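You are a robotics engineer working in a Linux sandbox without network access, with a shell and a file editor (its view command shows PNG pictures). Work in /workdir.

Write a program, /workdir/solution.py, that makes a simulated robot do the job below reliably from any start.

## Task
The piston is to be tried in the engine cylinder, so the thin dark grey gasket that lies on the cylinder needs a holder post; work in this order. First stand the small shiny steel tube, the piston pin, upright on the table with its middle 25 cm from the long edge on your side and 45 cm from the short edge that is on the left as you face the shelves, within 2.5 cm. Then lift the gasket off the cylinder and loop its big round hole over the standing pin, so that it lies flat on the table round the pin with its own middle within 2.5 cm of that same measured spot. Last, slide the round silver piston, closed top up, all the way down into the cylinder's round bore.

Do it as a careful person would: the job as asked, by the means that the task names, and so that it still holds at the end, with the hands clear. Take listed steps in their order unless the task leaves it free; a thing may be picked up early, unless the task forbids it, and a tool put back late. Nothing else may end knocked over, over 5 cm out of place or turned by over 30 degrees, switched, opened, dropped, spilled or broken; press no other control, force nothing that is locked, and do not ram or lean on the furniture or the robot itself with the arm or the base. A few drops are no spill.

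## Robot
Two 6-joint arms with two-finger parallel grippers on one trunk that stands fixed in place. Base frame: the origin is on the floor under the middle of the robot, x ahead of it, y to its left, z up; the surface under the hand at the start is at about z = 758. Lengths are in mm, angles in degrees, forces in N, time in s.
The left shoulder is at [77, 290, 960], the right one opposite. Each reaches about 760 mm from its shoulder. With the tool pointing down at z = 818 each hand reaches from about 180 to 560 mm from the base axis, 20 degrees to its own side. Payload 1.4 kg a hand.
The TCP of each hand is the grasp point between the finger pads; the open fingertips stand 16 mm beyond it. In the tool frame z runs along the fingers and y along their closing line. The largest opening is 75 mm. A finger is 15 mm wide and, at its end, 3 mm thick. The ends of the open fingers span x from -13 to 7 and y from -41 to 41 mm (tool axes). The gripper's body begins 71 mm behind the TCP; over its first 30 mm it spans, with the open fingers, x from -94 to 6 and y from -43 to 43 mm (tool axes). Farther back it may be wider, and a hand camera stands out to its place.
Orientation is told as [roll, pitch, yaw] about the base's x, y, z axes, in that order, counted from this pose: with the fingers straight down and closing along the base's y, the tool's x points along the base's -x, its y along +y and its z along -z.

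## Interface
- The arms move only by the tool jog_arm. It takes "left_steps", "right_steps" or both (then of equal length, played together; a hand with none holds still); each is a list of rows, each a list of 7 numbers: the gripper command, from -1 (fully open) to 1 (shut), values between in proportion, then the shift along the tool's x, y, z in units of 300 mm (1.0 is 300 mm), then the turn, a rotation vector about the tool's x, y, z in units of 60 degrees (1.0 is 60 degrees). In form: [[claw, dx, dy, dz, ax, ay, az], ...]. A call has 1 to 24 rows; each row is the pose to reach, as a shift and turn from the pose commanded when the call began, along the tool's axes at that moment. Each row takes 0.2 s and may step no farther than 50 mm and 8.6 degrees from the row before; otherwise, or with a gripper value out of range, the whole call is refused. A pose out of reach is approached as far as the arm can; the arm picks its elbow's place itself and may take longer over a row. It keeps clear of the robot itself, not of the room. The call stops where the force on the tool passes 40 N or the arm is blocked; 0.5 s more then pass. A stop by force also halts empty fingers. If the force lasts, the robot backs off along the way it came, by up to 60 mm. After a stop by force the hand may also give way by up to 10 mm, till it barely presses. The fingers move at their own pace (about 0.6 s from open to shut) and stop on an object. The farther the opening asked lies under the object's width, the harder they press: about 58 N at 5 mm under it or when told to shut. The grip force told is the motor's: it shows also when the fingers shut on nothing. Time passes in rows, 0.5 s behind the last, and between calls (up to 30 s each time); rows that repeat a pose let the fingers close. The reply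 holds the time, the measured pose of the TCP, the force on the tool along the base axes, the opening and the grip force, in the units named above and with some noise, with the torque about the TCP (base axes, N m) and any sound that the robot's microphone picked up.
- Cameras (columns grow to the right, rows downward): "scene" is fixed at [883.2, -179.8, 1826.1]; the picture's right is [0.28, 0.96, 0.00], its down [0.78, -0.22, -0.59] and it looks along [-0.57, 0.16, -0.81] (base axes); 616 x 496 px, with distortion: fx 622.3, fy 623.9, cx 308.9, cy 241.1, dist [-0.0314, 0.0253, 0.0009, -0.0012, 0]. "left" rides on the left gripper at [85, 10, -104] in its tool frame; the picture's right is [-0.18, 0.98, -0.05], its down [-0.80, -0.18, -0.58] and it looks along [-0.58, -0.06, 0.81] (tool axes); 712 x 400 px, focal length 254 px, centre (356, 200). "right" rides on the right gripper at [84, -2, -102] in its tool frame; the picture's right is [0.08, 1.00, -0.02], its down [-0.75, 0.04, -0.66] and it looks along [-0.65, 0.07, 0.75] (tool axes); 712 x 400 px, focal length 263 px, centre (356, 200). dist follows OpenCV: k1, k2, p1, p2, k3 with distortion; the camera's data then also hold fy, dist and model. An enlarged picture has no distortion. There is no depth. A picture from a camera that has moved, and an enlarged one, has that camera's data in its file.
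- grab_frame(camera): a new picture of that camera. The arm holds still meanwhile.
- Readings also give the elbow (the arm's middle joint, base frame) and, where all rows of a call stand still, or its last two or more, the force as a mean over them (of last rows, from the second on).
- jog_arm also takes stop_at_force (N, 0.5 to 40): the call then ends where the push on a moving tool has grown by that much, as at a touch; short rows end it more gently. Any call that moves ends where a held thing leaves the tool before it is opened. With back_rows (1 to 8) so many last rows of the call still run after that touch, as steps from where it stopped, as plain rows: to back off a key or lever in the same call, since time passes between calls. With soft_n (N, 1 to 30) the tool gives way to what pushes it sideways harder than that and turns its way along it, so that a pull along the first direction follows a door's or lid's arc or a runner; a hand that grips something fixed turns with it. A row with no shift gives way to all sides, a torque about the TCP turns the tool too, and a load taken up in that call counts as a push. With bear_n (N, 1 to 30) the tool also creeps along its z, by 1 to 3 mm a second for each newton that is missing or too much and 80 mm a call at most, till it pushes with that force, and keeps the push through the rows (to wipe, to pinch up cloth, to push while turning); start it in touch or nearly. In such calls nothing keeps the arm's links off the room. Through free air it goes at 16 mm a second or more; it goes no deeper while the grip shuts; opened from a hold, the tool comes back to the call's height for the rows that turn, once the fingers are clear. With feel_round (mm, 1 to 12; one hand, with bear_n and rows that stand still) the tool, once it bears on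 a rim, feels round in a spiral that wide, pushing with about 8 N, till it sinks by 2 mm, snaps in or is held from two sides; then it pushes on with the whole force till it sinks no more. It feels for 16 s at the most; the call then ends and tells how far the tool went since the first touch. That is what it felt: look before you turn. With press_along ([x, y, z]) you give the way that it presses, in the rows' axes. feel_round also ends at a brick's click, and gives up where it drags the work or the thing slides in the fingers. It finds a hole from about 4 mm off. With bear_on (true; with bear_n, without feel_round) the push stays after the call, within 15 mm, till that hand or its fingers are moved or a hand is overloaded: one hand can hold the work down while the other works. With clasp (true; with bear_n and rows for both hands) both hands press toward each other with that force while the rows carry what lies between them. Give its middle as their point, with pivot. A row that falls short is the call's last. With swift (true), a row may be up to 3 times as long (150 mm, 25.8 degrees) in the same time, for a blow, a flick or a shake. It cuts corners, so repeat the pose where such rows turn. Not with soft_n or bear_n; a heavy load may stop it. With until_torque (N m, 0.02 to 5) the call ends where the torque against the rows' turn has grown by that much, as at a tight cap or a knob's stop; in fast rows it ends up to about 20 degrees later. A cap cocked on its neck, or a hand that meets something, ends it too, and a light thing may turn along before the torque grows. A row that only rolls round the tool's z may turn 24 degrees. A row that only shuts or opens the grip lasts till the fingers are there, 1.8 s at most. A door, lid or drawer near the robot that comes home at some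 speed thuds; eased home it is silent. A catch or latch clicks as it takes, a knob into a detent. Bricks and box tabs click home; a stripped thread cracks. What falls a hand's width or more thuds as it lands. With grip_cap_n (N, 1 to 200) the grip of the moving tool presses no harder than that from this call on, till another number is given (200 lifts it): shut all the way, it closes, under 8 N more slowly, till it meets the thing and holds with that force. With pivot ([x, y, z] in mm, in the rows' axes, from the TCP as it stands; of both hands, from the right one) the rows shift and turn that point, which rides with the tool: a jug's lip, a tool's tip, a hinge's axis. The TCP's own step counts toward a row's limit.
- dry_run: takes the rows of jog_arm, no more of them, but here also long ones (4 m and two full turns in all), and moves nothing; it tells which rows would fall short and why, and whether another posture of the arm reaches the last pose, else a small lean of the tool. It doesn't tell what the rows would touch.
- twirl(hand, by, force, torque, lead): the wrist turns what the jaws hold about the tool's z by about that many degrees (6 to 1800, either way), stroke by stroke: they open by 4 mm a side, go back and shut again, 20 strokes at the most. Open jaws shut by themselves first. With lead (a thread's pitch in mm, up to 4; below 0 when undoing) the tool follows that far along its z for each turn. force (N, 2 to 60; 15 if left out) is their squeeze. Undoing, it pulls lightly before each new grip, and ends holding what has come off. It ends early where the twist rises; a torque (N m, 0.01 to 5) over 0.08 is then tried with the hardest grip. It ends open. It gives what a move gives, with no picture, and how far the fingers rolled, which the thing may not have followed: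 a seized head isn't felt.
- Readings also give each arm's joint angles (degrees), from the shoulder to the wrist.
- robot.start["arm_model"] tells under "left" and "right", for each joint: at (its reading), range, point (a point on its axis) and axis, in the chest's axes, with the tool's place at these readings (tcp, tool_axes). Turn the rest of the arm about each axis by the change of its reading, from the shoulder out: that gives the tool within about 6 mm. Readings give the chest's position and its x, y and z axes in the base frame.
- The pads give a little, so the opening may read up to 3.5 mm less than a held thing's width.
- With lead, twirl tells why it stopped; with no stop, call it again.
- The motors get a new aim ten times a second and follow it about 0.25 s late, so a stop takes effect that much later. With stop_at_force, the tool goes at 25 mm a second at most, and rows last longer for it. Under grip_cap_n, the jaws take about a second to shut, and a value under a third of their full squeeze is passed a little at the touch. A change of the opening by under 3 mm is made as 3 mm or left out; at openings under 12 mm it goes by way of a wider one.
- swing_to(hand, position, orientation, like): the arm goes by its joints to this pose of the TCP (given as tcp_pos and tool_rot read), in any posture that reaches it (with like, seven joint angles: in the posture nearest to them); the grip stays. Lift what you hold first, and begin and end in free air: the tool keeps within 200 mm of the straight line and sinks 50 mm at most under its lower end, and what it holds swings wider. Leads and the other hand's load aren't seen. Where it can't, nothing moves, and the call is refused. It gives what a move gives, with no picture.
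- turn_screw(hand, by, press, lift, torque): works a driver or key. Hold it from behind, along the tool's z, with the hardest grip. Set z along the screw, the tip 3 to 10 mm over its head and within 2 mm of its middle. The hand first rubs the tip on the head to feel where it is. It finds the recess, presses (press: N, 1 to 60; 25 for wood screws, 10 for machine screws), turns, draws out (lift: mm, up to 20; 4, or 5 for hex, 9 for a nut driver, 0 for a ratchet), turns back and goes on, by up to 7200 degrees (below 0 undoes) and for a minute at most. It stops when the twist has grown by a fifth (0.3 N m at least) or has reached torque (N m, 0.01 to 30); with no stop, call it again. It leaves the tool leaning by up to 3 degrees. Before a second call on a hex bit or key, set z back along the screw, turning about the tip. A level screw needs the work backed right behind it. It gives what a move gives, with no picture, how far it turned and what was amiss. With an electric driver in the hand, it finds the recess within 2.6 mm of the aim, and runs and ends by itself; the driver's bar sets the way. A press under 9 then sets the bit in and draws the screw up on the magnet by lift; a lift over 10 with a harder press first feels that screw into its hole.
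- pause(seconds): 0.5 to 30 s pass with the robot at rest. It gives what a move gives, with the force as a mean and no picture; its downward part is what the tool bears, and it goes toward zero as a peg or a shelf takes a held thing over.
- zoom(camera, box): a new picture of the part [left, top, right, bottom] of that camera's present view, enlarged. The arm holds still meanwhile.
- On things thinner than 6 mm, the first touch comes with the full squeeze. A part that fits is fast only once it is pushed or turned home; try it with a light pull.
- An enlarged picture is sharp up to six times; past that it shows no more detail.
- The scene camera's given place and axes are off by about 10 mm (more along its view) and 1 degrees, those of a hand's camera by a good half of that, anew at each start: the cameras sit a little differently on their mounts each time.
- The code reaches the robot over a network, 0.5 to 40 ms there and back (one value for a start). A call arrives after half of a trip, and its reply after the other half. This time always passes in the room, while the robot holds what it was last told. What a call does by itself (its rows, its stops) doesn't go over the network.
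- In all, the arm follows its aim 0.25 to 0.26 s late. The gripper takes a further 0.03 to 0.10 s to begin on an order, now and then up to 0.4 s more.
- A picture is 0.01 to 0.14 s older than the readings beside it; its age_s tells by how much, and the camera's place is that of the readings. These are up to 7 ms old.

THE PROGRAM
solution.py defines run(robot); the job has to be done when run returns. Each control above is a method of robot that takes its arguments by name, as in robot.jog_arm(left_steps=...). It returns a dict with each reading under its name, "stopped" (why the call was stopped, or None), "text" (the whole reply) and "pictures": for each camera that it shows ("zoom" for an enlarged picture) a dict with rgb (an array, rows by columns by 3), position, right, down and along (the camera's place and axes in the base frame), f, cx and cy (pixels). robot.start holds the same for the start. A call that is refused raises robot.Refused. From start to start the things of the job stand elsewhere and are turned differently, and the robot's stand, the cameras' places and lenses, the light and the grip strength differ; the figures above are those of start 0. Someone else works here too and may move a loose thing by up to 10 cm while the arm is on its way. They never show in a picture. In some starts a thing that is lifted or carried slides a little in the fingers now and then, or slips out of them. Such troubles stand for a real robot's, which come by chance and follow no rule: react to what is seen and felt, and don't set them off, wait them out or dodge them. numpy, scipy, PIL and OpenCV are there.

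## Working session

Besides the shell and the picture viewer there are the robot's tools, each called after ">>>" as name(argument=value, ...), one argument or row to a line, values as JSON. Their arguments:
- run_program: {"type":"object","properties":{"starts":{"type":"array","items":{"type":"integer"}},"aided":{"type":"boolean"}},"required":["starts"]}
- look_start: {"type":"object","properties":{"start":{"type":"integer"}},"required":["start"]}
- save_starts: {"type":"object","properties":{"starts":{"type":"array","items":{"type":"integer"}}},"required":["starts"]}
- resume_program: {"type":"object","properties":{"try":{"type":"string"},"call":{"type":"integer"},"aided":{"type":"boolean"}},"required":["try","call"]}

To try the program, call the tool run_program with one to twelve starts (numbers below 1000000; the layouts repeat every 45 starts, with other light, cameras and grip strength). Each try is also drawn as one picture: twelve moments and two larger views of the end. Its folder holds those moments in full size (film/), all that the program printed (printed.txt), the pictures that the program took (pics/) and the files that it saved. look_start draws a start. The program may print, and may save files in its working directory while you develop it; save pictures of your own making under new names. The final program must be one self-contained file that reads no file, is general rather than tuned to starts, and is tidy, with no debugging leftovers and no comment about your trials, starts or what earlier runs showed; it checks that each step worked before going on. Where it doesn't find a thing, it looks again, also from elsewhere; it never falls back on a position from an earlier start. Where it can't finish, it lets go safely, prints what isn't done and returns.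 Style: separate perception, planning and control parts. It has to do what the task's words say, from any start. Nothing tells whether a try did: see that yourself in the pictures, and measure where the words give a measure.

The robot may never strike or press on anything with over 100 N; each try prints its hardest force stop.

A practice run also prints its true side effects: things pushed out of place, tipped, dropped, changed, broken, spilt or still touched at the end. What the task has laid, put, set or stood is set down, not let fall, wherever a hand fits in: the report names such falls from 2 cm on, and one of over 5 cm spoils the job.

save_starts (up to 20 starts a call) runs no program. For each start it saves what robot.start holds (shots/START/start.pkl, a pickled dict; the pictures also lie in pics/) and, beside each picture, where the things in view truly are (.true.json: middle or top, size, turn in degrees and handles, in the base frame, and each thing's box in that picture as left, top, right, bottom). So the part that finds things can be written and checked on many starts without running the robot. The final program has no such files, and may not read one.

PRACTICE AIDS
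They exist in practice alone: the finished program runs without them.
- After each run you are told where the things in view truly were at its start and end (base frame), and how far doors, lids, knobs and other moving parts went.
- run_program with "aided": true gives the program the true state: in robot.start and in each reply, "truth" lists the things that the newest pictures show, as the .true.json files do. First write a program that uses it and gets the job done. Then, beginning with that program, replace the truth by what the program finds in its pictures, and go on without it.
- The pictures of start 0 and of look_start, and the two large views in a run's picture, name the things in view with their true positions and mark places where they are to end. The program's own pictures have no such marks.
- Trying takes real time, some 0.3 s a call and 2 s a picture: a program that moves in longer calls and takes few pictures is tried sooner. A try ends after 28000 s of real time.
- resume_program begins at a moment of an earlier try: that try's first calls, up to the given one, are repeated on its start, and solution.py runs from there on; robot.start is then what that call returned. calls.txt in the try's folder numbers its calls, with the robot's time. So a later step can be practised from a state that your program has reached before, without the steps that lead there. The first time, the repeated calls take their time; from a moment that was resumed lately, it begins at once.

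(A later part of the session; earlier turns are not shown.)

```bash
cd /workdir && cat src/35_things.py src/40_plan.py
```

```text
# ======================================================================================
# Perception: the things
# ======================================================================================

@dataclass(eq=False)
class Shape:
    """A kind of thing at its usual size. Its origin is the middle of the circle on its top."""

    name: str
    height: float
    circles: tuple
    details: list
    barrel: bool
    symmetry: float
    weight: float
    grooves: tuple = ()

    def __post_init__(self):
        self.radius = self.circles[0]
        self.face = joined(*(circle(r, 16 + int(r)) for r in self.circles), *self.details)


def mirrored(half):
    """The corners of a level outline that is symmetric about its x axis."""
    return [(x, y, 0) for x, y in half] + [(x, -y, 0) for x, y in half[::-1]]


DECK = mirrored([(-50.7, 25.2), (-25.3, 50.6), (25.9, 50.7), (58.8, 47.7), (75, 41.9), (82.2, 21)])
SLOT = mirrored([(52.8, 29.3), (72.3, 29.3)])
DECK_DETAILS = [polyline(DECK, 5, closed=True), polyline(SLOT, 5, closed=True, trim=3),
                *(circle(3.9, 6, hole) for hole in mirrored([(-30.3, 32.2), (26.8, 34.6)]))]
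GASKET_MIDDLE = (15.75, 0, 0)
GASKET_WALLS = {180: 17.6, 135: 20.6, -135: 20.6}  # widths of the ring, by heading from its hole
POCKETS = [circle(9.85, 12, middle) for middle in mirrored([(-12.8, 12.8), (12.8, 12.8)])]
RING_GROOVES = (3.46, 4.74, 6.8, 8.06, 11.06, 12.32)

PIN = Shape("pin", 45.5, (6.9, 4.1), [], True, 1, 0.35)
PISTON = Shape("piston", 37.2, (32.0,), POCKETS, True, 90, 1.3, RING_GROOVES)
GASKET = Shape("gasket", 1.2, (33.1, 36.9), DECK_DETAILS, False, 360, 0.5)
CYLINDER = Shape("cylinder", 66.7, (33.3,), DECK_DETAILS, False, 360, 9.0)


@dataclass
class Thing:
    """A shape as found: its frame, its size and the share of its outline that the pictures show."""

    shape: Shape
    frame: np.ndarray
    scale: float = 1.0
    support: float = 0.0

    @property
    def top(self):
        return self.frame[:3, 3]

    @property
    def axis(self):
        return self.frame[:3, 2]

    @property
    def yaw(self):
        return heading(self.frame[:3, 0])

    @property
    def radius(self):
        return self.scale * self.shape.radius

    @property
    def height(self):
        return self.scale * self.shape.height

    @property
    def weight(self):
        return self.scale ** 3 * self.shape.weight

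    @property
    def foot(self):
        return self.top - self.height * self.axis

    def at(self, points):
        """Where points of the usual-sized shape are on this thing."""
        return carry(self.frame, self.scale * np.array(points, float))

    def moved(self, motion):
        return replace(self, frame=motion @ self.frame)

    def distance(self, points):
        """How far the points are from a simple body that encloses this thing."""
        local = carry(inverse(self.frame), points) / self.scale
        radius, height = self.shape.radius, self.shape.height
        if self.shape.barrel:
            flat = np.stack([length(local[..., :2]), local[..., 2]], -1)
            return self.scale * box_distance(flat, (-radius, -height), (radius, 0))
        gap = box_distance(local, (-52, -52, -height), (83, 52, 0))
        if self.shape is CYLINDER:
            gap = np.minimum(gap, box_distance(local, (-75, -11, -height), (-50, 11, -15)))
        return self.scale * gap

    @property
    def skin(self):
        """Points round the top and the foot."""
        rim = circle(self.shape.radius, 12) if self.shape.barrel else polyline(DECK, 15, True)
        return self.at(np.vstack([rim[0], rim[0] - self.shape.height * EZ]))

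    def outline(self, view):
        """Edge points, their tangents, and which of them face the view."""
        points, tangents = self.shape.face
        eye = carry(inverse(self.frame), view.eye) / self.scale
        facing = np.full(len(points), eye[2] > 0.1 * length(eye) or not self.shape.barrel)
        if self.shape.barrel:
            radius, height = self.shape.radius, self.shape.height
            half = np.degrees(np.arccos(min(1.0, radius / length(eye[:2]))))
            depths = np.linspace(0.15, 0.8, 10)[:, None, None] * height * EZ
            sides = (radius * level(heading(eye) + np.array([half, -half])) - depths).reshape(-1, 3)
            points, tangents = joined((points, tangents), (sides, np.tile(EZ, (len(sides), 1))))
            facing = np.r_[facing, np.full(len(sides), half > 50)]
            for depth in self.shape.grooves:
                groove = circle(radius, 36, -depth * EZ)
                points, tangents = joined((points, tangents), groove)
                outward = np.cross(groove[1], EZ)
                sharpness = (unit(eye - groove[0]) * outward).sum(1) * view.pixels_per_mm(self.top)
                facing = np.r_[facing, sharpness > 1.5]
        return self.at(points), tangents @ self.frame[:3, :3].T, facing

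    def evidence(self, views):
        """How clearly, from 0 to 1, the views show edges where this thing has them."""
        clear, shown = 0.0, 20.0
        for view in views:
            points, tangents, facing = self.outline(view)
            found = edge_evidence(view, points[facing], tangents[facing])
            clear, shown = clear + found[0].sum(), shown + found[1].sum()
        return clear / shown


def fit(thing, views, reach=3.0, shift=(5, 5, 1), tilt=0.0, size=0.0):
    """The thing fitted to the views; shift, tilt and size say how uncertain each still is."""
    def changed(values):
        growth = values[6] * (thing.top[2] - TABLE_Z) * EZ
        return replace(thing, frame=shifted(nudged(thing.frame, values[:6]), growth),
                       scale=thing.scale * (1 + values[6]))

    spread = np.r_[shift, tilt, tilt, 5.0, size]
    reaches = [max(0.5, reach * share) for share in (1, 0.7, 0.45, 0.3, 0.2, 0)]
    values, shares = fit_edges(views, lambda v, view: changed(v).outline(view), np.zeros(7),
                               spread, reaches)
    support = shares[:, 0] @ shares[:, 1] / max(shares[:, 0].sum(), 0.4)
    return replace(changed(values), support=support)


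def refit(thing, views, shift, tilt=0.0, spin=0.0, starts=16):
    """The best of several fits that start as far from the thing as it may have moved."""
    spread = np.r_[shift, tilt, tilt, spin]
    changes = np.random.default_rng(0).uniform(-1, 1, (starts, 6)) * spread
    guesses = [thing] + [replace(thing, frame=nudged(thing.frame, change)) for change in changes]
    fits = [fit(guess, views, 4.0, shift, tilt) for guess in guesses]
    best = max(fits, key=lambda found: found.support)
    along = [best.moved(pose(step * best.axis)) for step in (0, -3.5, -2, -1.3, 1.3, 2, 3.5)]
    return max((fit(guess, views, 1.0, shift, tilt) for guess in along[:1 + len(best.shape.grooves)]),
               key=lambda found: found.evidence(views))


def edge_field(views, chart, z):
    """The views' mean edge directions, as doubled angles, in the plane at height z."""
    field, seen = np.zeros((*chart.size[::-1], 2), np.float32), np.zeros(chart.size[::-1], np.float32)
    for view in views:
        places, runs, strength = view.edges_on_plane(z, 2.0 * view.lens[0, 0])
        cells = ((places[:, :2] - chart.low) / chart.cell).round().astype(int)
        inside = ((cells >= 0) & (cells < chart.size)).all(1)
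        weight = length(runs) * strength ** 2 / (strength ** 2 + 0.04 ** 2)
        votes = weight[:, None] * level(2 * heading(runs.T))[:, :2]
        np.add.at(field, tuple(cells[inside, ::-1].T), votes[inside])
        seen += chart.cover(view, view.free, 3.0, z)
    return cv2.GaussianBlur(field, (0, 0), 1.0) / (seen[..., None] + 2)


def usual_levels(shape, rest=0.0):
    """Heights of the top, each with its sizes, for a thing that stands on one `rest` high."""
    return [(TABLE_Z + scale * (rest + shape.height), np.arange(0.93, 1.08, 0.035) if rest else [scale])
            for scale in np.arange(0.92, 1.16, 0.03)]


def round_places(shape, views, chart, levels, count):
    """The likeliest places of the shape's circles."""
    found = []
    for z, sizes in levels:
        field = edge_field(views, chart, z)
        for size in sizes:
            outline = joined(*(circle(size * r, 360) for r in shape.circles))
            found += [Thing(shape, pose(chart.places(cell, z)), size, score)
                      for cell, score in best_matches(field, chart, *outline, count)]
    return strongest_apart(found, count)


def best_matches(field, chart, points, tangents, count):
    """The cells, and their scores, where a level outline agrees best with an edge field."""
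    cells = (points[:, 1::-1] / chart.cell).round().astype(int)
    reach = np.abs(cells).max()
    kernel = np.zeros((2 * reach + 1, 2 * reach + 1, 2), np.float32)
    np.add.at(kernel, tuple((cells + reach).T), level(2 * heading(tangents.T))[:, :2] / len(cells))
    score = sum(cv2.filter2D(field[..., i], -1, kernel[..., i], borderType=0) for i in (0, 1))
    peaks = np.argwhere((score == cv2.dilate(score, np.ones((9, 9)))) & (score > 0.02))
    peaks = peaks[np.argsort(-score[tuple(peaks.T)])[:count]]
    return [(peak[::-1], score[tuple(peak)]) for peak in peaks]


def strongest_apart(things, count):
    best = []
    for thing in sorted(things, key=lambda thing: -thing.support):
        if all(length(thing.top - other.top) > 12 for other in best):
            best.append(thing)
    return best[:count]


def closest_views(thing, views, count=4):
    showing = [view for view in views if view.shows(thing.at(thing.shape.face[0])).mean() > 0.5]
    return sorted(showing, key=lambda view: -view.pixels_per_mm(thing.top))[:count]


def search(shape, views, region, levels, count=4):
    """Upright things of this shape that the views may show in a region, the likeliest first."""
    things, unsure = [], len(levels) > 1
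    for guess in round_places(shape, views, Chart(*region, 1.2), levels, count):
        near = closest_views(guess, views)
        sizes = min(levels, key=lambda pair: abs(pair[0] - guess.top[2]))[1]
        turns = [Thing(shape, pose(guess.top, turn(yaw * EZ)), size)
                 for size in sizes for yaw in np.arange(0, shape.symmetry, 2)]
        turned = max(turns, key=lambda thing: thing.evidence(near))
        things.append(fit(turned, near, shift=(5, 5, len(sizes)), size=0.04 * unsure))
        dbg('   cand', shape.name, guess.top, guess.support, '->', things[-1].top, things[-1].yaw, things[-1].scale, things[-1].support)  #DBG
    return strongest_apart(things, count)


# ======================================================================================
# Planning
# ======================================================================================

PLATFORM = (-150, -440, 0), (145, 440, TABLE_Z + 85)
PAD_END = np.array([1.0, 0.0, 15.0])
FINGERTIP = np.array([5.0, 0.0, 16.0])
FINGER_ROOM = 20.0
IN_SIGHT = np.array([20.0, 0.0, 100.0])
LEANS = (0, 10, 20, 25, 30, 35, 40, 45, 50, 54, 57, 60)
SWINGS = (0, 20, -20, 40, -40, 60, -60, 85, -85)
EASY_ELBOW = 50.0


def tool_at(tool_point, place, rotation):
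    """The tool pose with this rotation that has a point of the tool at a place."""
    return pose(place - rotation @ tool_point, rotation)


def hand_balls(arm, opening, load=None):
    """Balls (x, y, z, radius) in the tool frame that enclose the hand and what it holds."""
    hulls = gripper_hulls(opening)
    edges = [np.linspace(a, b, 4) for hull in hulls for a, b in itertools.combinations(hull, 2)]
    points = np.unique(np.vstack(edges + ([load.skin] if load else [])).round(1), axis=0)
    camera = inverse(arm.true.tool_in_camera)[:3, 3]
    stalk = np.linspace(np.r_[camera, 9], (-44, 0, -160, 9), 8)
    wrist = [(*camera, 19), (-44, 0, -140, 45), (-44, 0, -210, 55), (-115, 0, -190, 45)]
    return np.vstack([np.c_[points, np.zeros(len(points))], stalk, wrist])


def clearance(tool, balls, obstacles, table=True):
    """The least gap between the hand's balls and the obstacles, the platform and the table."""
    centres = carry(tool, balls[:, :3])
    gaps = [thing.distance(centres) for thing in obstacles] + [box_distance(centres, *PLATFORM)]
    return (np.min(gaps + [centres[:, 2] - TABLE_Z] * table, 0) - balls[:, 3]).min()


def bearing(arm, place):
    return heading(place - arm.linkage.points[0])


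def reach(arm, tool):
    """Joint angles for a tool pose, with room to spare in every joint, or None."""
    return arm.true.solve(tool, arm.linkage.home)


def nearest_first(arms, *places):
    return sorted(arms, key=lambda arm: length((places - arm.linkage.points[0])[:, :2]).max())


def ease(arm, tool, balls, obstacles, rise):
    """The elbow's least bend, up to EASY_ELBOW, as the hand comes down on a pose; 0 if it cannot."""
    if (clearance(tool, balls, obstacles, table=False) < 7
            or clearance(tool, balls[balls[:, 2] < -20], []) < 3):
        return 0.0
    bend = EASY_ELBOW
    for up in (rise, 0):
        joints = reach(arm, shifted(tool, up * EZ))
        if joints is None:
            return 0.0
        bend = min(bend, joints[2])
    return bend


def easiest(options):
    """Of pairs of ease and choice, the first that is quite easy, or else the easiest."""
    best = 0.0, None
    for option in options:
        best = max(best, option, key=lambda pair: pair[0])
        if best[0] >= EASY_ELBOW:
            break
    return best


def viewpoint(arm, place, obstacles, swing=0.0):
    """A tool pose from which the hand's camera sees a place from close by, or None."""
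    for back, lean in itertools.product((0, 40, 90, 160), LEANS[:9]):
        for share in (1.0, 0.5):
            yaw = bearing(arm, place) + share * swing
            tool = tool_at(IN_SIGHT, place - back * level(yaw) + back / 2 * EZ, attitude(yaw, lean))
            if (clearance(tool, hand_balls(arm, arm.opening), obstacles) > 25
                    and reach(arm, tool) is not None):
                return tool
    return None


def route(arm, goal, obstacles, load=None, gap=15.0):
    """Joint angles that lead up, across and down to the goal, no higher than need be."""
    start, balls = arm.pose, hand_balls(arm, arm.opening, load)
    stride = 14.0 if load else 25.0
    for z in min(start[2, 3], goal[2, 3]) + np.arange(0, 260, 20):
        first, last = (shifted(end, max(z - end[2, 3], 0) * EZ) for end in (start, goal))
        if min(clearance(end, balls, obstacles) for end in (first, last)) < gap:
            continue
        up, over = arm.line(start, arm.joints, first, stride), reach(arm, last)
        down = None if over is None else arm.line(last, over, goal, stride)
        if up is None or down is None:
            continue
        count = int(np.abs(over - up[-1]).max() * 8 / stride) + 2
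        for across in (arm.line(first, up[-1], last, stride), list(np.linspace(up[-1], over, count))):
            if across and all(clearance(arm.true.tool(q), balls, obstacles) > gap - 1 for q in across):
                return up + across + down
    raise Setback(f"the {arm.hand} arm finds no free way")


@dataclass
class Grip:
    """A way to hold a thing: the tool's pose in the thing's frame, and the width it closes on."""

    arm: object
    tool: np.ndarray
    width: float
    opening: float
    squeeze: float

    def on(self, thing, above=0.0):
        return shifted(thing.frame @ self.tool, above * EZ)


def barrel_grips(arms, thing, depth_at, opening, squeeze):
    """Grips on a standing round thing, down to depth_at(lean), the most upright first."""
    for lean, swing in sorted(itertools.product(LEANS, SWINGS), key=lambda p: p[0] + abs(p[1])):
        place = thing.top - depth_at(lean) * EZ
        for arm in nearest_first(arms, place):
            tool = tool_at(PAD_END, place, attitude(bearing(arm, place) + swing, lean))
            yield Grip(arm, inverse(thing.frame) @ tool, 2 * thing.radius, opening, squeeze)


def pin_grips(arms, pin):
    """Grips on the pin, less deep where the camera would come near the table."""
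    return barrel_grips(arms, pin, lambda lean: np.interp(lean, (40, 60), (26, 8)), 45, 30)


def piston_grips(arms, piston):
    return barrel_grips(arms, piston, lambda lean: 11 - lean / 20, MAX_OPENING, 200)


def wall_grips(arms, gasket, walls):
    """Grips across a wall of the gasket's ring, one finger in the hole and one outside."""
    for lean, wall in itertools.product(LEANS, walls):
        width = gasket.scale * GASKET_WALLS[wall]
        place = gasket.top + (gasket.radius + width / 2 + 2) * level(gasket.yaw + wall) - 4.5 * EZ
        for arm in nearest_first(arms, place):
            swing = wrapped(2 * (gasket.yaw + wall + 90 - bearing(arm, place))) / 2
            tool = tool_at(FINGERTIP, place, attitude(bearing(arm, place) + swing, lean))
            yield Grip(arm, inverse(gasket.frame) @ tool, width, width + 14, 20)


def sliding_touches(arms, gasket, way):
    """Poses of the shut fingertips on the gasket, behind its hole, for sliding it this way."""
    place = gasket.top - (gasket.radius + 14) * unit(way)
    for lean, swing in sorted(itertools.product(LEANS, SWINGS), key=lambda p: p[0] + abs(p[1])):
        for arm in nearest_first(arms, place):
            tool = tool_at(FINGERTIP, place, attitude(bearing(arm, place) + swing, lean))
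            yield Grip(arm, inverse(gasket.frame) @ tool, 0, 0, 200)


def slide_needed(gasket, cylinder, wall):
    """The shift that leaves a finger's room between this wall of the gasket and the cylinder."""
    outward = level(gasket.yaw + wall)
    beyond = ((cylinder.skin - cylinder.top) @ outward).max() + FINGER_ROOM - gasket.radius
    return (cylinder.top + beyond * outward - gasket.top) * [1, 1, 0]


def turned_targets(grip, target, pivot):
    """The target turned about an upright through the pivot, the handiest for the arm first."""
    ahead = bearing(grip.arm, pivot) + 90 - heading(grip.on(target)[:3, 1])
    return [target.moved(pose(pivot, turn((ahead + swing) * EZ)) @ pose(-pivot)) for swing in SWINGS]


def transfers(thing, grips, target, obstacles, pivot=None, rise=45.0):
    """For each grip that can take the thing: its ease, the grip and the target as best turned."""
    for grip in grips:
        arm, balls = grip.arm, hand_balls(grip.arm, grip.opening)
        taking = ease(arm, grip.on(thing), balls, obstacles[0], 45.0)
        if taking:
            ends = [target] if pivot is None else turned_targets(grip, target, pivot)
            putting, end = easiest((ease(arm, grip.on(end), balls, obstacles[1], rise), end)
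                                   for end in ends)
            yield min(taking, putting), (grip, end)


def plan_transfer(thing, *conditions):
    bend, choice = easiest(transfers(thing, *conditions))
    if not bend:
        raise Setback(f"no arm can move the {thing.shape.name}")
    dbg('PLAN', thing.shape.name, choice[0].arm.hand, 'bend', bend, 'lean', angle_between(choice[0].tool[:3, 2], -EZ), 'swing', *(wrapped(heading(choice[0].on(t)[:3, 1]) - 90 - bearing(choice[0].arm, t.top)) for t in (thing, choice[1])))  #DBG
    return choice


def best_wall(arms, gasket, cylinder, *conditions):
    """The wall by which the gasket, once slid, is easiest to take and lay down."""
    def merit(wall):
        way = slide_needed(gasket, cylinder, wall)
        slid = gasket.moved(pose(way))
        bend, choice = easiest(transfers(slid, wall_grips(arms, slid, [wall]), *conditions))
        return bend and 200 + bend - angle_between(choice[0].tool[:3, 2], -EZ) - length(way)

    return max(GASKET_WALLS, key=merit)
```

```bash
cd /workdir && cat src/20_survey.py src/30_table.py; cat dev/wrap.py dev/resume.py dev/lg.sh; ls runs runs/020*
```

```text
# ======================================================================================
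# Perception: where the hands and cameras truly are
# ======================================================================================

@dataclass
class Posture:
    """An arm's joints as read, how far each has slipped in its play, and the gripper's opening."""

    joints: np.ndarray
    play: np.ndarray
    opening: float


class TrueArm:
    """Maps an arm's readings to the pose that its hand truly has.

    The errors are the base's pose, each joint's zero, each joint's sag under its gravity torque
    and the camera's pose on the wrist. The fingers are placed by where the camera sees them.
    """

    PLAY = np.array([0.14, 0.03, 0.01, 0.01, 0.055, 0.03])
    USUAL = np.r_[np.zeros(12), 0, 0.04, 0.07, 0.3, 0.1, 0, np.zeros(6)]
    SPREAD = np.r_[5, 5, 12, 0.5, 1, 2, 0.01, 1.5, 1.5, 3, 2.5, 3,
                   0.001, 0.04, 0.06, 0.2, 0.3, 0.001, 5, 5, 6, 0.6, 0.6, 0.6]
    LINK_WEIGHTS = np.array([0.0, 13.0, 7.5, 4.0, 4.0, 5.0])

    def __init__(self, linkage, picture):
        self.linkage = linkage
        self.errors = self.USUAL.copy()
        self.stated_mount = inverse(linkage.tool) @ Station("", picture).stated
        self.tool_in_camera = inverse(self.stated_mount)

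    def camera(self, posture, stated=None):
        """The camera's true pose, and its slopes with respect to the errors."""
        tool, points, axes = self.linkage.chain(posture.joints)
        stated = tool @ self.stated_mount if stated is None else stated
        centres = np.vstack([points[1:], carry(tool, (-44, 0, -90))])
        torques = np.array([np.cross(self.LINK_WEIGHTS[i:] @ (centres[i:] - points[i]), -EZ)
                            @ axes[i] for i in range(6)]) / 1000
        base, zero, sag, mount = self.errors.reshape(4, 6)
        to_world = np.kron(np.eye(2), tool[:3, :3])
        bent = self.linkage.forward(posture.joints + posture.play + zero + sag * torques)
        footing = nudged(pose(points[0]), base) @ pose(-points[0])
        true = footing @ bent @ inverse(tool) @ nudged(stated, to_world @ mount)
        by_joint = joint_slopes(stated[:3, 3], points, axes)
        by_base = np.c_[np.eye(6, 3), joint_slopes(true[:3, 3], points[:1], np.eye(3))]
        return true, np.c_[by_base, by_joint, by_joint * torques, to_world]

    def tool(self, joints, play=0.0):
        return self.camera(Posture(joints, play, 0.0))[0] @ self.tool_in_camera

    def solve(self, goal, seed, play=0.0, slack=0.0):
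        """The readings at which the tool truly has this pose, or None."""
        joints = seed
        for widening in (slack + 7.0, slack + 2.0, slack):
            read = goal @ inverse(self.tool(joints, play)) @ self.linkage.forward(joints)
            joints = self.linkage.solve(read, joints, widening)
            if joints is None:
                break
        return joints


def finger_outline(opening):
    """The outer edges and the tips of the fingers' front faces, in the tool frame."""
    parts = []
    for side in (1, -1):
        tip, start, knee, root = (np.array([(6.5, 1.5, 16), (7, 2.55, 15), (7, 7.4, -11.6),
                                            (7, 22.7, -48)]) + opening / 2 * EY) * [1, side, 1]
        parts += [polyline([start, knee, root], 1.9), ([tip, tip], [EY, EY])]
    return joined(*parts)


def find_fingers(views, stated_mount):
    """The tool's pose in the frame of its camera, from pictures of the open fingers."""
    points, tangents = finger_outline(MAX_OPENING)
    stated = inverse(stated_mount)
    sight = unit(16 * EZ - stated_mount[:3, 3])
    grid = itertools.product(np.arange(-14, 14.1, 2), np.arange(-14, 14.1, 0.7), range(-18, 19, 2))
    shifts = np.array(list(grid)) @ np.array([np.cross(EY, sight), EY, sight])
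    evidence = 0
    for view in views[:3]:
        tool = view.station.pose @ stated
        evidence += edge_evidence(view, carry(tool, points[::2] + shifts[:, None]),
                                  tangents[::2] @ tool[:3, :3].T, 0.06)[0].mean(1)

    def outline(change, view):
        tool = view.station.pose @ stated @ nudged(np.eye(4), change)
        return carry(tool, points), tangents @ tool[:3, :3].T, np.ones(len(points), bool)

    change, shares = fit_edges(views, outline, np.r_[shifts[evidence.argmax()], 0, 0, 0],
                               [5, 5, 5, 0.4, 0.3, 0.4], (2, 2, 1, 0.7, 0.5))
    dbg('fingers', change, shares[:, 1])  #DBG
    if np.median(shares[:, 1]) < 0.5:
        raise Setback("a hand's camera does not show its fingers")
    return stated @ nudged(np.eye(4), change)


class Survey:
    """Calibrates arms and cameras by matching the table's wood grain between pictures."""

    CHART = Chart((60, -560), (860, 740), 1.5)
    PATCH = 18
    OWN_SPREAD = np.array([0.3, 0.3, 0.3, 0.06, 0.06, 0.06])

    def __init__(self, arms):
        self.arms = arms
        self.views, self.matches = [], {}

    def place(self, station):
        """Bring a station's pose up to date; returns its slopes by its arm's errors."""
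        true, slopes = self.arms[station.camera].camera(station.posture, station.stated)
        station.pose = nudged(true, station.own_error)
        return slopes

    def add(self, view, rough):
        """Tie a new wide picture to the earlier ones; `rough` if it may be centimetres off."""
        self.views.append(view)
        for reach in (26, 14, 7) if rough else (7,):
            self.rematch(len(self.views) - 1, reach, {})
            self.adjust((30, 15, 8, 4, 3) if reach > 20 else (6, 3, 2))

    def polish(self):
        """Match all pictures again at their present poses."""
        grains = {}
        for index in range(1, len(self.views)):
            self.rematch(index, 8, grains)
        self.adjust((4, 3, 2, 2))

    def grain(self, view):
        """The band-passed grain on the chart, and where it is free of other things."""
        cover = self.CHART.cover(view, view.free & (view.rgb.max(2) < 250), 4.0)
        tone = self.CHART.draw(view, cv2.GaussianBlur(view.tone[..., 0], (0, 0), 0.6))

        def band(mask):
            fine, coarse = (cv2.GaussianBlur(tone * mask, (0, 0), s)
                            / (cv2.GaussianBlur(mask, (0, 0), s) + 1e-6) for s in (1, 4))
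            return (fine - coarse) * mask

        plain = cover & (np.abs(band(np.float32(cover))) < 0.16)
        plain = cv2.erode(np.float32(plain), np.ones((7, 7)))
        return band(plain), plain

    def partners(self, index, count=6):
        """The earlier pictures that share the most table with this one."""
        columns, rows = (np.arange(0, n, 24) for n in self.CHART.size)
        places = self.CHART.places(np.dstack(np.meshgrid(columns, rows)))
        near = [view.shows(places) & (length(places - view.eye) < 2 * view.lens[0, 0])
                for view in self.views[:index + 1]]
        return np.argsort([-(near[index] & other).sum() for other in near[:-1]])[:count]

    def rematch(self, index, reach, grains):
        self.matches = {pair: found for pair, found in self.matches.items() if pair[1] != index}
        for other in self.partners(index):
            for key in {index, other} - set(grains):
                grains[key] = self.grain(self.views[key])
            found = self.match(grains[other], grains[index], reach)
            if len(found) >= 5:
                first, second, weights = map(np.array, zip(*found))
                self.matches[other, index] = (self.views[other].project(self.CHART.places(first)),
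                                              self.views[index].project(self.CHART.places(second)),
                                              weights)

    def match(self, first, second, reach, stride=22):
        """Pairs of cells with the same grain, each with a weight that is low along the grain."""
        half, rim, found = self.PATCH, self.PATCH + reach, []
        shared = cv2.boxFilter(first[1] * second[1], -1, (2 * half + 1,) * 2)
        for row, column in np.argwhere(shared[rim:-rim:stride, rim:-rim:stride] > 0.9) * stride + rim:
            patch = first[0][row - half:row + half + 1, column - half:column + half + 1]
            area = second[0][row - rim:row + rim + 1, column - rim:column + rim + 1]
            likeness = cv2.matchTemplate(area, patch, cv2.TM_CCOEFF_NORMED)
            _, best, _, (u, v) = cv2.minMaxLoc(likeness)
            if best < 0.65 or min(u, v) == 0 or max(u, v) == 2 * reach:
                continue
            n = likeness[v - 1:v + 2, u - 1:u + 2].astype(float)
            mixed = (n[0, 2] + n[2, 0] - n[0, 0] - n[2, 2]) / 4
            bend = np.array([[2 * best - n[1, 0] - n[1, 2], mixed],
                             [mixed, 2 * best - n[0, 1] - n[2, 1]]])
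            sharpness, directions = np.linalg.eigh(bend)
            if sharpness[0] > 1e-4:
                rest = np.linalg.solve(bend, [(n[1, 2] - n[1, 0]) / 2, (n[2, 1] - n[0, 1]) / 2])
                noise = self.CHART.cell * np.sqrt((1 - best) / sharpness / 40 + 0.08 ** 2)
                found.append(((column, row), np.clip(rest, -1, 1) + (column + u, row + v) - reach,
                              directions.T / noise[:, None]))
        return found

    @staticmethod
    def table_slopes(view, places):
        """How the table points under fixed pixels move with the camera's shift and turn."""
        rays = places - view.eye
        moves = np.concatenate([np.broadcast_to(np.eye(3), (len(rays), 3, 3)),
                                np.radians(np.cross(np.eye(3), rays[:, None]))], 1)
        moves = moves - moves[..., 2:] * (rays / rays[:, 2:])[:, None]
        return moves[..., :2].transpose(0, 2, 1)

    def adjust(self, tolerances):
        """Robust least squares over the arms' errors and each station's own."""
        stations = [view.station for view in self.views]
        size, own = len(TrueArm.USUAL), 6 * len(stations)
        usual = np.r_[np.zeros(own), TrueArm.USUAL, TrueArm.USUAL]
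        spread = np.concatenate([self.OWN_SPREAD] * len(stations) + [TrueArm.SPREAD] * 2)
        for tolerance in tolerances:
            link = np.eye(own, len(usual))
            for i, station in enumerate(stations):
                first = own + size * HANDS.index(station.camera)
                link[6 * i:6 * i + 6, first:first + size] = self.place(station)
            normal, gradient = np.zeros((own, own)), np.zeros(own)
            self.stats = {}  #DBG
            for (i, j), (first, second, weights) in self.matches.items():
                a, b = self.views[i], self.views[j]
                places = a.on_plane(first)
                miss = (weights @ (places - b.on_plane(second))[:, :2, None])[..., 0]
                slope = weights @ np.dstack([self.table_slopes(a, places),
                                             -self.table_slopes(b, places)])
                trust = (1 + (miss ** 2).sum(1) / tolerance ** 2) ** -0.5
                slope = (slope * trust[:, None, None]).reshape(-1, 12)
                both = np.r_[6 * i:6 * i + 6, 6 * j:6 * j + 6]
                normal[np.ix_(both, both)] += slope.T @ slope
                gradient[both] += slope.T @ (miss * trust[:, None]).ravel()
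                self.stats[i, j] = (len(miss), (length(miss) < 4).sum())  #DBG
            values = np.concatenate([s.own_error for s in stations]
                                    + [self.arms[hand].errors for hand in HANDS])
            values -= np.linalg.solve(link.T @ normal @ link + np.diag(spread ** -2),
                                      link.T @ gradient + (values - usual) / spread ** 2)
            for station, error in zip(stations, values[:own].reshape(-1, 6)):
                station.own_error = error
            for hand, errors in zip(HANDS, values[own:].reshape(2, -1)):
                self.arms[hand].errors = errors
        for station in stations:
            self.place(station)


# ======================================================================================
# Perception: the table's edges
# ======================================================================================

EDGE_BEYOND_WOOD = 2.0


def rim_points(view):
    """Places where the brown top meets the table's pale grey rim, with their outward normals."""
    places, runs, _ = view.edges_on_plane(TABLE_Z, 3.2 * view.lens[0, 0])
    normals = unit(np.cross(runs, EZ))
    probes = places[:, None] + np.array([-9, -7, -5, 4, 6, 8])[:, None] * normals[:, None]
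    tones = sample(view.tone, view.project(probes))
    brighter, redder = (tones[:, 3:].mean(1) - tones[:, :3].mean(1)).T[:2]
    outward = -np.sign(redder)
    chosen = view.shows(probes).all(1) & (np.abs(redder) > 0.1) & (brighter * outward > -0.1)
    return places[chosen], (normals * outward[:, None])[chosen]


def best_rim_line(sightings, yaw):
    """Among lines with this outward heading, the best supported: its support and its points.

    Support is the length along which the rim was seen, counted more where views agree on it.
    """
    outward, along = level(yaw), level(yaw + 90)
    facing = [places[normals @ outward > 0.96] for places, normals in sightings]
    offsets, stretches = np.arange(-900, 1100, 2.5), np.arange(-1200, 1200, 25)
    counts = 0
    for places in facing:
        seen = np.histogram2d(places @ outward, places @ along, (offsets, stretches))[0]
        counts += cv2.boxFilter(seen, -1, (1, 3), normalize=False) > 3
    support = 25 * np.minimum(counts, 3).sum(1) / 3
    points = np.concatenate(facing)
    return support.max(), points[np.abs(points @ outward - offsets[support.argmax()] - 1.25) < 6]


def find_table_corner(views):
    """The frame at the near left corner, x along the long edge and y across the table, or None."""
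    sightings = [rim_points(view) for view in views]

    def edges(yaw):
        return best_rim_line(sightings, yaw - 90), best_rim_line(sightings, yaw + 180)

    yaw = max(np.arange(-150, -30, 0.5), key=lambda a: np.prod([line[0] for line in edges(a)]))
    (long_support, long_edge), (short_support, short_edge) = edges(yaw)
    dbg('table', yaw, long_support, short_support)  #DBG
    if min(long_support, short_support) < 130:
        return None
    spans = np.vstack([long_edge - long_edge.mean(0), np.cross(short_edge - short_edge.mean(0), EZ)])
    run, stray = spans @ level(yaw), spans @ level(yaw + 90)
    rotation = turn((yaw + np.degrees(run @ stray / (run @ run))) * EZ)
    inside = np.median(short_edge @ rotation[:, 0]), np.median(long_edge @ rotation[:, 1])
    return pose(rotation @ np.r_[np.array(inside) - EDGE_BEYOND_WOOD, TABLE_Z], rotation)




# ---- development wrapper ----
import pickle as _pickle, time as _time, traceback as _tb
np.set_printoptions(precision=2, suppress=True, linewidth=220)
_N = [0]
def dbg(*a):
    with open('dbg.txt', 'a') as f: print(_N[0], *[round(float(x), 2) if isinstance(x, (float, np.floating)) else x for x in a], file=f)
class _Rec:
    def __init__(s, r):
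        s._r = r; s.start = r.start; s.Refused = r.Refused; s.log = []; s._rec('start', {}, r.start)
    def _rec(s, name, kw, r):
        d = {k: v for k, v in r.items() if k not in ('pictures', 'text')}
        d['pictures'] = {c: {k: v for k, v in p.items() if k != 'rgb'} for c, p in r.get('pictures', {}).items()}
        if 'truth' in r and d['pictures']:
            T = {t['name'][-6:]: (t['centre'], t['yaw'], t['tilt']) for t in r['truth'] if t['name'] in ('wrist pin', 'piston', 'steel head gasket', 'engine cylinder')}
            new = {k: v for k, v in T.items() if s.__dict__.setdefault('T', {}).get(k) != v}
            if new: dbg('TRUTH', new); s.T.update(new)
        for k in d:
            if 'sound' in k or 'hear' in k: dbg('SOUND', k, d[k])
        s.log.append((name, kw, d))
    def __getattr__(s, name):
        def f(**kw):
            if _B: _S[_N[0]] = _pickle.dumps(_state(_B[0]))
            r = getattr(s._r, name)(**kw); _N[0] += 1; s._rec(name, kw, r); return r
        return f
_B = []; _S = {}; _binit = Bench.__init__
def _bi(s, r): _binit(s, r); _B.append(s)
Bench.__init__ = _bi
def _pack(t): return t and (t.shape.name, t.frame, t.scale, t.support)
def _state(b): return dict(spot=b.spot, things=[_pack(t) for t in b.things.values()], arms=[dict(errors=a.true.errors, tic=a.true.tool_in_camera, load=_pack(a.load), d={k: getattr(a, k) for k in 'joints aim play strain opening asked_opening'.split()}) for a in b.arms])
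_V = []; _view = Cameras.view
def _v(s, c, p):
    v = _view(s, c, p); _V.append((_N[0], v.station, v.free, c.true)); return v
Cameras.view = _v
def _dump():
    _pickle.dump([dict(call=n, camera=st.camera, pose=st.pose, free=cv2.imencode('.png', fr)[1], tool=st.pose @ ta.tool_in_camera if ta else None,
                       posture=(st.posture.joints, st.posture.play, st.posture.opening) if st.posture else None) for n, st, fr, ta in _V], open('views.pkl', 'wb'))
_run = run
def run(robot):
    rec = _Rec(robot); t0 = _time.time()
    try: _run(rec)
    except Exception: dbg(_tb.format_exc()); raise
    finally: _dump(); _pickle.dump(_S, open('states.pkl', 'wb')); _pickle.dump(rec.log, open('log.pkl', 'wb')); dbg('real', _time.time() - t0, 'cpu', _time.process_time())
"""resume.py RUN CALL 'code using job, bench, arm' : builds a solution.py that goes on from there."""
import sys,pickle,base64,os,zlib
run,call,code=sys.argv[1],int(sys.argv[2]),sys.argv[3]
st=pickle.load(open(f'/workdir/runs/{run}/log.pkl','rb'))[0][2]; st.pop('truth',None)
S=pickle.loads(pickle.load(open(f'/workdir/runs/{run}/states.pkl','rb'))[call])
blob=base64.b64encode(zlib.compress(pickle.dumps((st,S))))
open('/workdir/dev/_res.py','w').write(f'''

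def run(robot):
    import pickle, base64, zlib
    global find_fingers
    st, S = pickle.loads(zlib.decompress(base64.b64decode({blob!r})))
    for p in st['pictures'].values(): p['rgb'] = np.zeros((400, 712, 3), np.uint8)
    robot.start = st; find_fingers = lambda *a: None
    job = Job(robot); bench = job.bench; bench.spot = S['spot']
    un = lambda t: t and Thing(dict(pin=PIN, piston=PISTON, gasket=GASKET, cylinder=CYLINDER)[t[0]], *t[1:])
    bench.things = {{t.shape: t for t in map(un, S['things'])}}
    for a, d in zip(bench.arms, S['arms']):
        a.true.errors, a.true.tool_in_camera, a.load = d['errors'], d['tic'], un(d['load']); a.__dict__.update(d['d'])
    bench.cameras.survey.add = bench.cameras.survey.polish = lambda *a, **k: None
    arm = min(bench.arms, key=lambda a: a.position[2])
    {code}
''')
os.system('/workdir/build.sh dev dev/_res.py')
#!/bin/bash
# lg.sh RUN first [last] : arm lines shortened
grep -v cand /workdir/runs/$1/dbg.txt | awk -v a=$2 -v b=${3:-9999} '$1>=a && $1<=b' | grep -v '^ ' | grep -v ' miss ' | sed -E 's/ lead \[[^]]*\]//; s/ +/ /g; s/\[ /[/g; s/ \]/]/g; s/([0-9]{3}\.[0-9])[0-9]/\1/g' | cut -c1-170
runs:
003_start0
004_start0
004_start18
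004_start8
005_start8
006_start8
007_start0
007_start18
007_start9
008_start0
008_start18
008_start9
009_start1
009_start11
009_start12
009_start19
009_start2
009_start21
009_start24
009_start27
009_start28
009_start29
009_start4
009_start7
010_start24
011_start27
012_start11
013_start29
014_start0
014_start17
015_start17
016_start0
017_start17
018_start0
018_start17
019_start0
019_start17
020_start0
020_start17

runs/020_start0:
calls.txt
dbg.txt
film
film.png
log.pkl
pics
printed.txt
solution.py
states.pkl
views.pkl

runs/020_start17:
calls.txt
dbg.txt
film
film.png
log.pkl
pics
printed.txt
solution.py
states.pkl
views.pkl
```

```bash
cd /workdir && dev/lg.sh 020_start0 105 150; ls runs/020_start0/pics | tail -30; cat shots/0/pics/000_scene.true.json 2>/dev/null | head -80 || ls shots/0
```

```text
105 r 198.3 [364.3 -154.3 910.1] F [3.3 1.8 0.2] w 28.8 0.1 
108 r 202.4 [372.4 -174.5 910.3] F [3.4 0.7 0.8] w 28.8 0.1 
110 INSPECT cylinder [354.7 -153.5 826.0] [-0.15 0.59 -1.] -93.36 0.97 0.91
111 r 207.6 [259.9 -8.28 881.1] F [-1.2 -4. -1.1] w 28.8 0.0 
114 r 211.7 [275.2 -19.22 879.7] F [1.9 3.9 0.] w 28.8 0.0 
116 INSPECT piston [259.5 -25.37 796.5] [0.3 0.84 -0.5] 13.89 1.0 0.99
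116 PLAN piston right bend 50.0 lean 0.0 swing 0.0 0.0
117 r 213.4 [275.2 -19.08 879.6] F [1.5 2.6 0.] w 75.0 0.0 
118 r 215.9 [260.0 -26.58 817.0] F [0.7 -0.6 1.8] w 75.0 0.0 
119 GLANCE piston [259.5 -25.26 796.2] [-0. 0.11 -0.35] 13.91 0.95
120 r 217.9 [258.8 -25.27 802.7] F [1.3 0.2 1.5] w 75.0 0.0 
121 r 219.4 [259.2 -25.26 785.7] F [0.7 0.3 0.2] w 75.0 0.1 
122 r 220.7 [258.7 -25.87 784.6] F [0. 0.6 0.4] w 63.2 58.0 
123 r 222.7 [258.4 -25.71 776.5] F [0.3 -0.5 -2.9] w 63.2 57.7 
124 TRUTH {'piston': ([256.0, -20.0, 793.0], -75.0, 0)}
124 HOLD piston [-0.18 0.05 0.1] -0.08 0.95 tilted [-0.2 0.04 0.12] [0. 0.06] 0.95
125 r 228.3 [353.0 -152.6 845.1] F [-5.1 -1.1 -1.3] w 63.2 57.8 
126 TRUTH {'piston': ([352.0, -146.0, 862.0], -103.0, 0)}
126 HOLD piston [-0.07 -0.13 -0.03] 0.06 0.94 tilted [-0.09 -0.13 -0.01] [0.05 0.05] 0.95
127 r 231.0 [351.2 -154.5 834.7] F [-4.1 -1.7 -0.9] w 63.2 57.8 
128 TRUTH {'piston': ([353.0, -146.0, 852.0], -103.0, 6)}
128 HOLD piston [0. 0.16 0.21] -0.06 0.9 tilted [-0.03 0.16 0.27] [0.06 0.11] 0.91
129 GLANCE cylinder [354.9 -153.6 825.9] [0.2 -0.07 -0.1] -93.33 0.83
130 r 233.1 [351. -154.9 831.5] F [-3.3 -0.9 -0.5] w 63.2 57.6 
131 r 234.1 [353.5 -153.6 830.7] F [-1.4 -1.1 -0.3] w 63.2 58.2 
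132 r 235.0 [352.7 -154.5 831.1] F [-0.2 -1. -0.7] w 63.2 57.5 
133 r 236.9 [353.1 -154.6 825.0] F [1.7 0.3 2.] w 63.2 57.7 
134 r 238.0 [352.9 -154.2 824.4] F [-0.6 0. 2.2] w 63.2 57.8 
134 INSERT (0, 0) 6 [-2.06 0.28 -1.49] [5.96 0.23]
135 r 239.1 [357.6 -150.8 823.4] F [-1.4 -0.8 4.3] w 63.2 58.0 
135 INSERT (0, 0) 6 [3.68 1.26 -2.52] [4.66 -0.08]
136 r 240.9 [358.3 -150.3 823.7] F [0.9 0.4 2.3] w 63.2 57.8 
136 INSERT (0, 0) 3 [4.54 1.32 -2.2] [3.1 -0.09]
137 r 243.2 [358.1 -150.4 824.8] F [1.1 1. 2.] w 63.2 58.0 
137 INSERT (0, 0) 0 [4.36 1.39 -1.11] [-0.01 -0.08]
138 r 244.3 [357.5 -151.3 824.6] F [1.4 -0.2 3.3] w 63.2 58.4 
138 INSERT (0, 0) 0 [3.37 0.88 -1.26] [0.11 0.08]
139 r 245.4 [357.4 -151.3 824.6] F [1.1 1.4 2.6] w 63.2 57.8 
139 INSERT (0, 0) 0 [3.32 0.87 -1.26] [0.11 0.08]
140 r 247.0 [356.8 -151.2 824.9] F [-3.3 -2.6 -0.1] w 63.2 58.1 
141 r 248.7 [356.4 -151.4 839.0] F [0.3 0.4 -3.2] w 63.2 58.1 
142 r 250.4 [352.3 -153.5 835.0] F [-1.8 -1.2 -1.1] w 63.2 58.0 
143 TRUTH {'piston': ([354.0, -147.0, 852.0], -102.0, 7), 'linder': ([356.0, -149.0, 791.0], -93.0, 0)}
143 HOLD piston [0.68 0.45 -1.41] 1.12 0.83 tilted [0.02 0.3 -0.05] [1.25 0.54] 0.93
144 GLANCE cylinder [356.0 -151.5 826.0] [1.1 2.05 0.11] -93.75 0.85
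145 r 252.6 [354.5 -151.8 832.3] F [-3.3 -2.1 -1.3] w 63.2 57.7 
146 r 253.5 [354.6 -151.9 832.3] F [-2.8 -1.2 -1.8] w 63.2 57.9 
147 r 254.4 [354.6 -151.9 832.3] F [-2.6 -1.4 -0.6] w 63.2 57.7 
148 r 255.3 [354.6 -151.9 832.3] F [-2.8 -0.9 -1.8] w 63.2 58.4 
149 r 256.2 [355.0 -151.3 832.3] F [-0.7 -0.9 -1.1] w 63.2 57.8 
150 r 257.2 [354.9 -151.3 832.3] F [-0.3 -0.3 -1.3] w 63.2 57.6 
144_zoom.json
144_zoom.png
149_zoom.json
149_zoom.png
152_zoom.json
152_zoom.png
154_zoom.json
154_zoom.png
155_zoom.json
155_zoom.png
170_zoom.json
170_zoom.png
171_zoom.json
171_zoom.png
191_zoom.json
191_zoom.png
192_zoom.json
192_zoom.png
206_zoom.json
206_zoom.png
207_zoom.json
207_zoom.png
223_zoom.json
223_zoom.png
224_zoom.json
224_zoom.png
244_zoom.json
244_zoom.png
245_zoom.json
245_zoom.png
{"time_s": 0.0, "things": [{"name": "wrist pin", "centre": [491.0, 84.0, 782.0], "size": [15.0, 14.0, 49.0], "yaw": 175.0, "tilt": 0, "foot_top_z": [757.0, 806.0], "box": [383, 370, 395, 389]}, {"name": "folding table top", "top": [580.0, -342.0, 758.0], "size": [1770.0, 870.0], "yaw": -92.0}, {"name": "steel head gasket", "centre": [354.0, -162.0, 825.0], "size": [135.0, 103.0, 1.0], "yaw": -92.0, "tilt": 0, "foot_top_z": [824.0, 826.0], "box": [194, 308, 272, 364]}, {"name": "piston", "centre": [257.0, -20.0, 776.0], "size": [64.0, 64.0, 38.0], "yaw": -75.0, "tilt": 0, "foot_top_z": [758.0, 795.0], "box": [281, 267, 314, 305]}, {"name": "cylinder bore", "top": [355.0, -147.0, 758.0], "size": [64.0, 64.0], "yaw": -104.0}, {"name": "engine cylinder", "centre": [354.0, -150.0, 791.0], "size": [154.0, 104.0, 67.0], "yaw": -92.0, "tilt": 0, "foot_top_z": [757.0, 824.0], "box": [197, 312, 284, 379]}, {"name": "head nut", "centre": [587.0, 10.0, 762.0], "size": [19.0, 17.0, 8.0], "yaw": 36.0, "tilt":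 0, "foot_top_z": [757.0, 766.0], "box": [359, 441, 370, 454]}, {"name": "head nut", "centre": [630.0, -42.0, 762.0], "size": [19.0, 17.0, 8.0], "yaw": -28.0, "tilt": 0, "foot_top_z": [757.0, 766.0], "box": [337, 475, 349, 488]}, {"name": "short socket", "centre": [522.0, -466.0, 771.0], "size": [25.0, 23.0, 28.0], "yaw": -119.0, "tilt": 0, "foot_top_z": [757.0, 785.0], "box": [61, 475, 82, 495]}, {"name": "can lid", "centre": [615.0, -467.0, 940.0], "size": [67.0, 66.0, 42.0], "yaw": -17.0, "tilt": 0, "foot_top_z": [919.0, 961.0], "box": [18, 491, 53, 499]}, {"name": "head nut", "centre": [623.0, 18.0, 762.0], "size": [19.0, 17.0, 8.0], "yaw": -30.0, "tilt": 0, "foot_top_z": [757.0, 766.0], "box": [371, 460, 382, 474]}, {"name": "parts cleaner can", "centre": [615.0, -467.0, 847.0], "size": [66.0, 66.0, 180.0], "yaw": -17.0, "tilt": 0, "foot_top_z": [757.0, 937.0]}, {"name": "spark plug", "centre": [663.0, 301.0, 833.0], "size": [17.0, 15.0, 53.0], "yaw": -102.0, "tilt": 0, "foot_top_z": [806.0, 859.0], "box": [545, 424, 563, 441]}, {"name": "steel rule", "centre": [519.0, -522.0, 759.0], "size": [182.0, 17.0, 2.0], "yaw": 180.0, "tilt": 0, "foot_top_z": [757.0, 760.0], "box": [32, 438, 44, 492]}, {"name": "cylinder head", "centre": [659.0, 285.0, 791.0], "size": [131.0, 129.0, 67.0], "yaw": -102.0, "tilt": 0, "foot_top_z": [757.0, 825.0], "box": [491, 402, 585, 484]}, {"name": "head nut", "centre": [677.0, 16.0, 762.0], "size": [19.0, 17.0, 8.0], "yaw": -128.0, "tilt": 0, "foot_top_z": [757.0, 766.0], "box": [380, 494, 391, 499]}]}
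```

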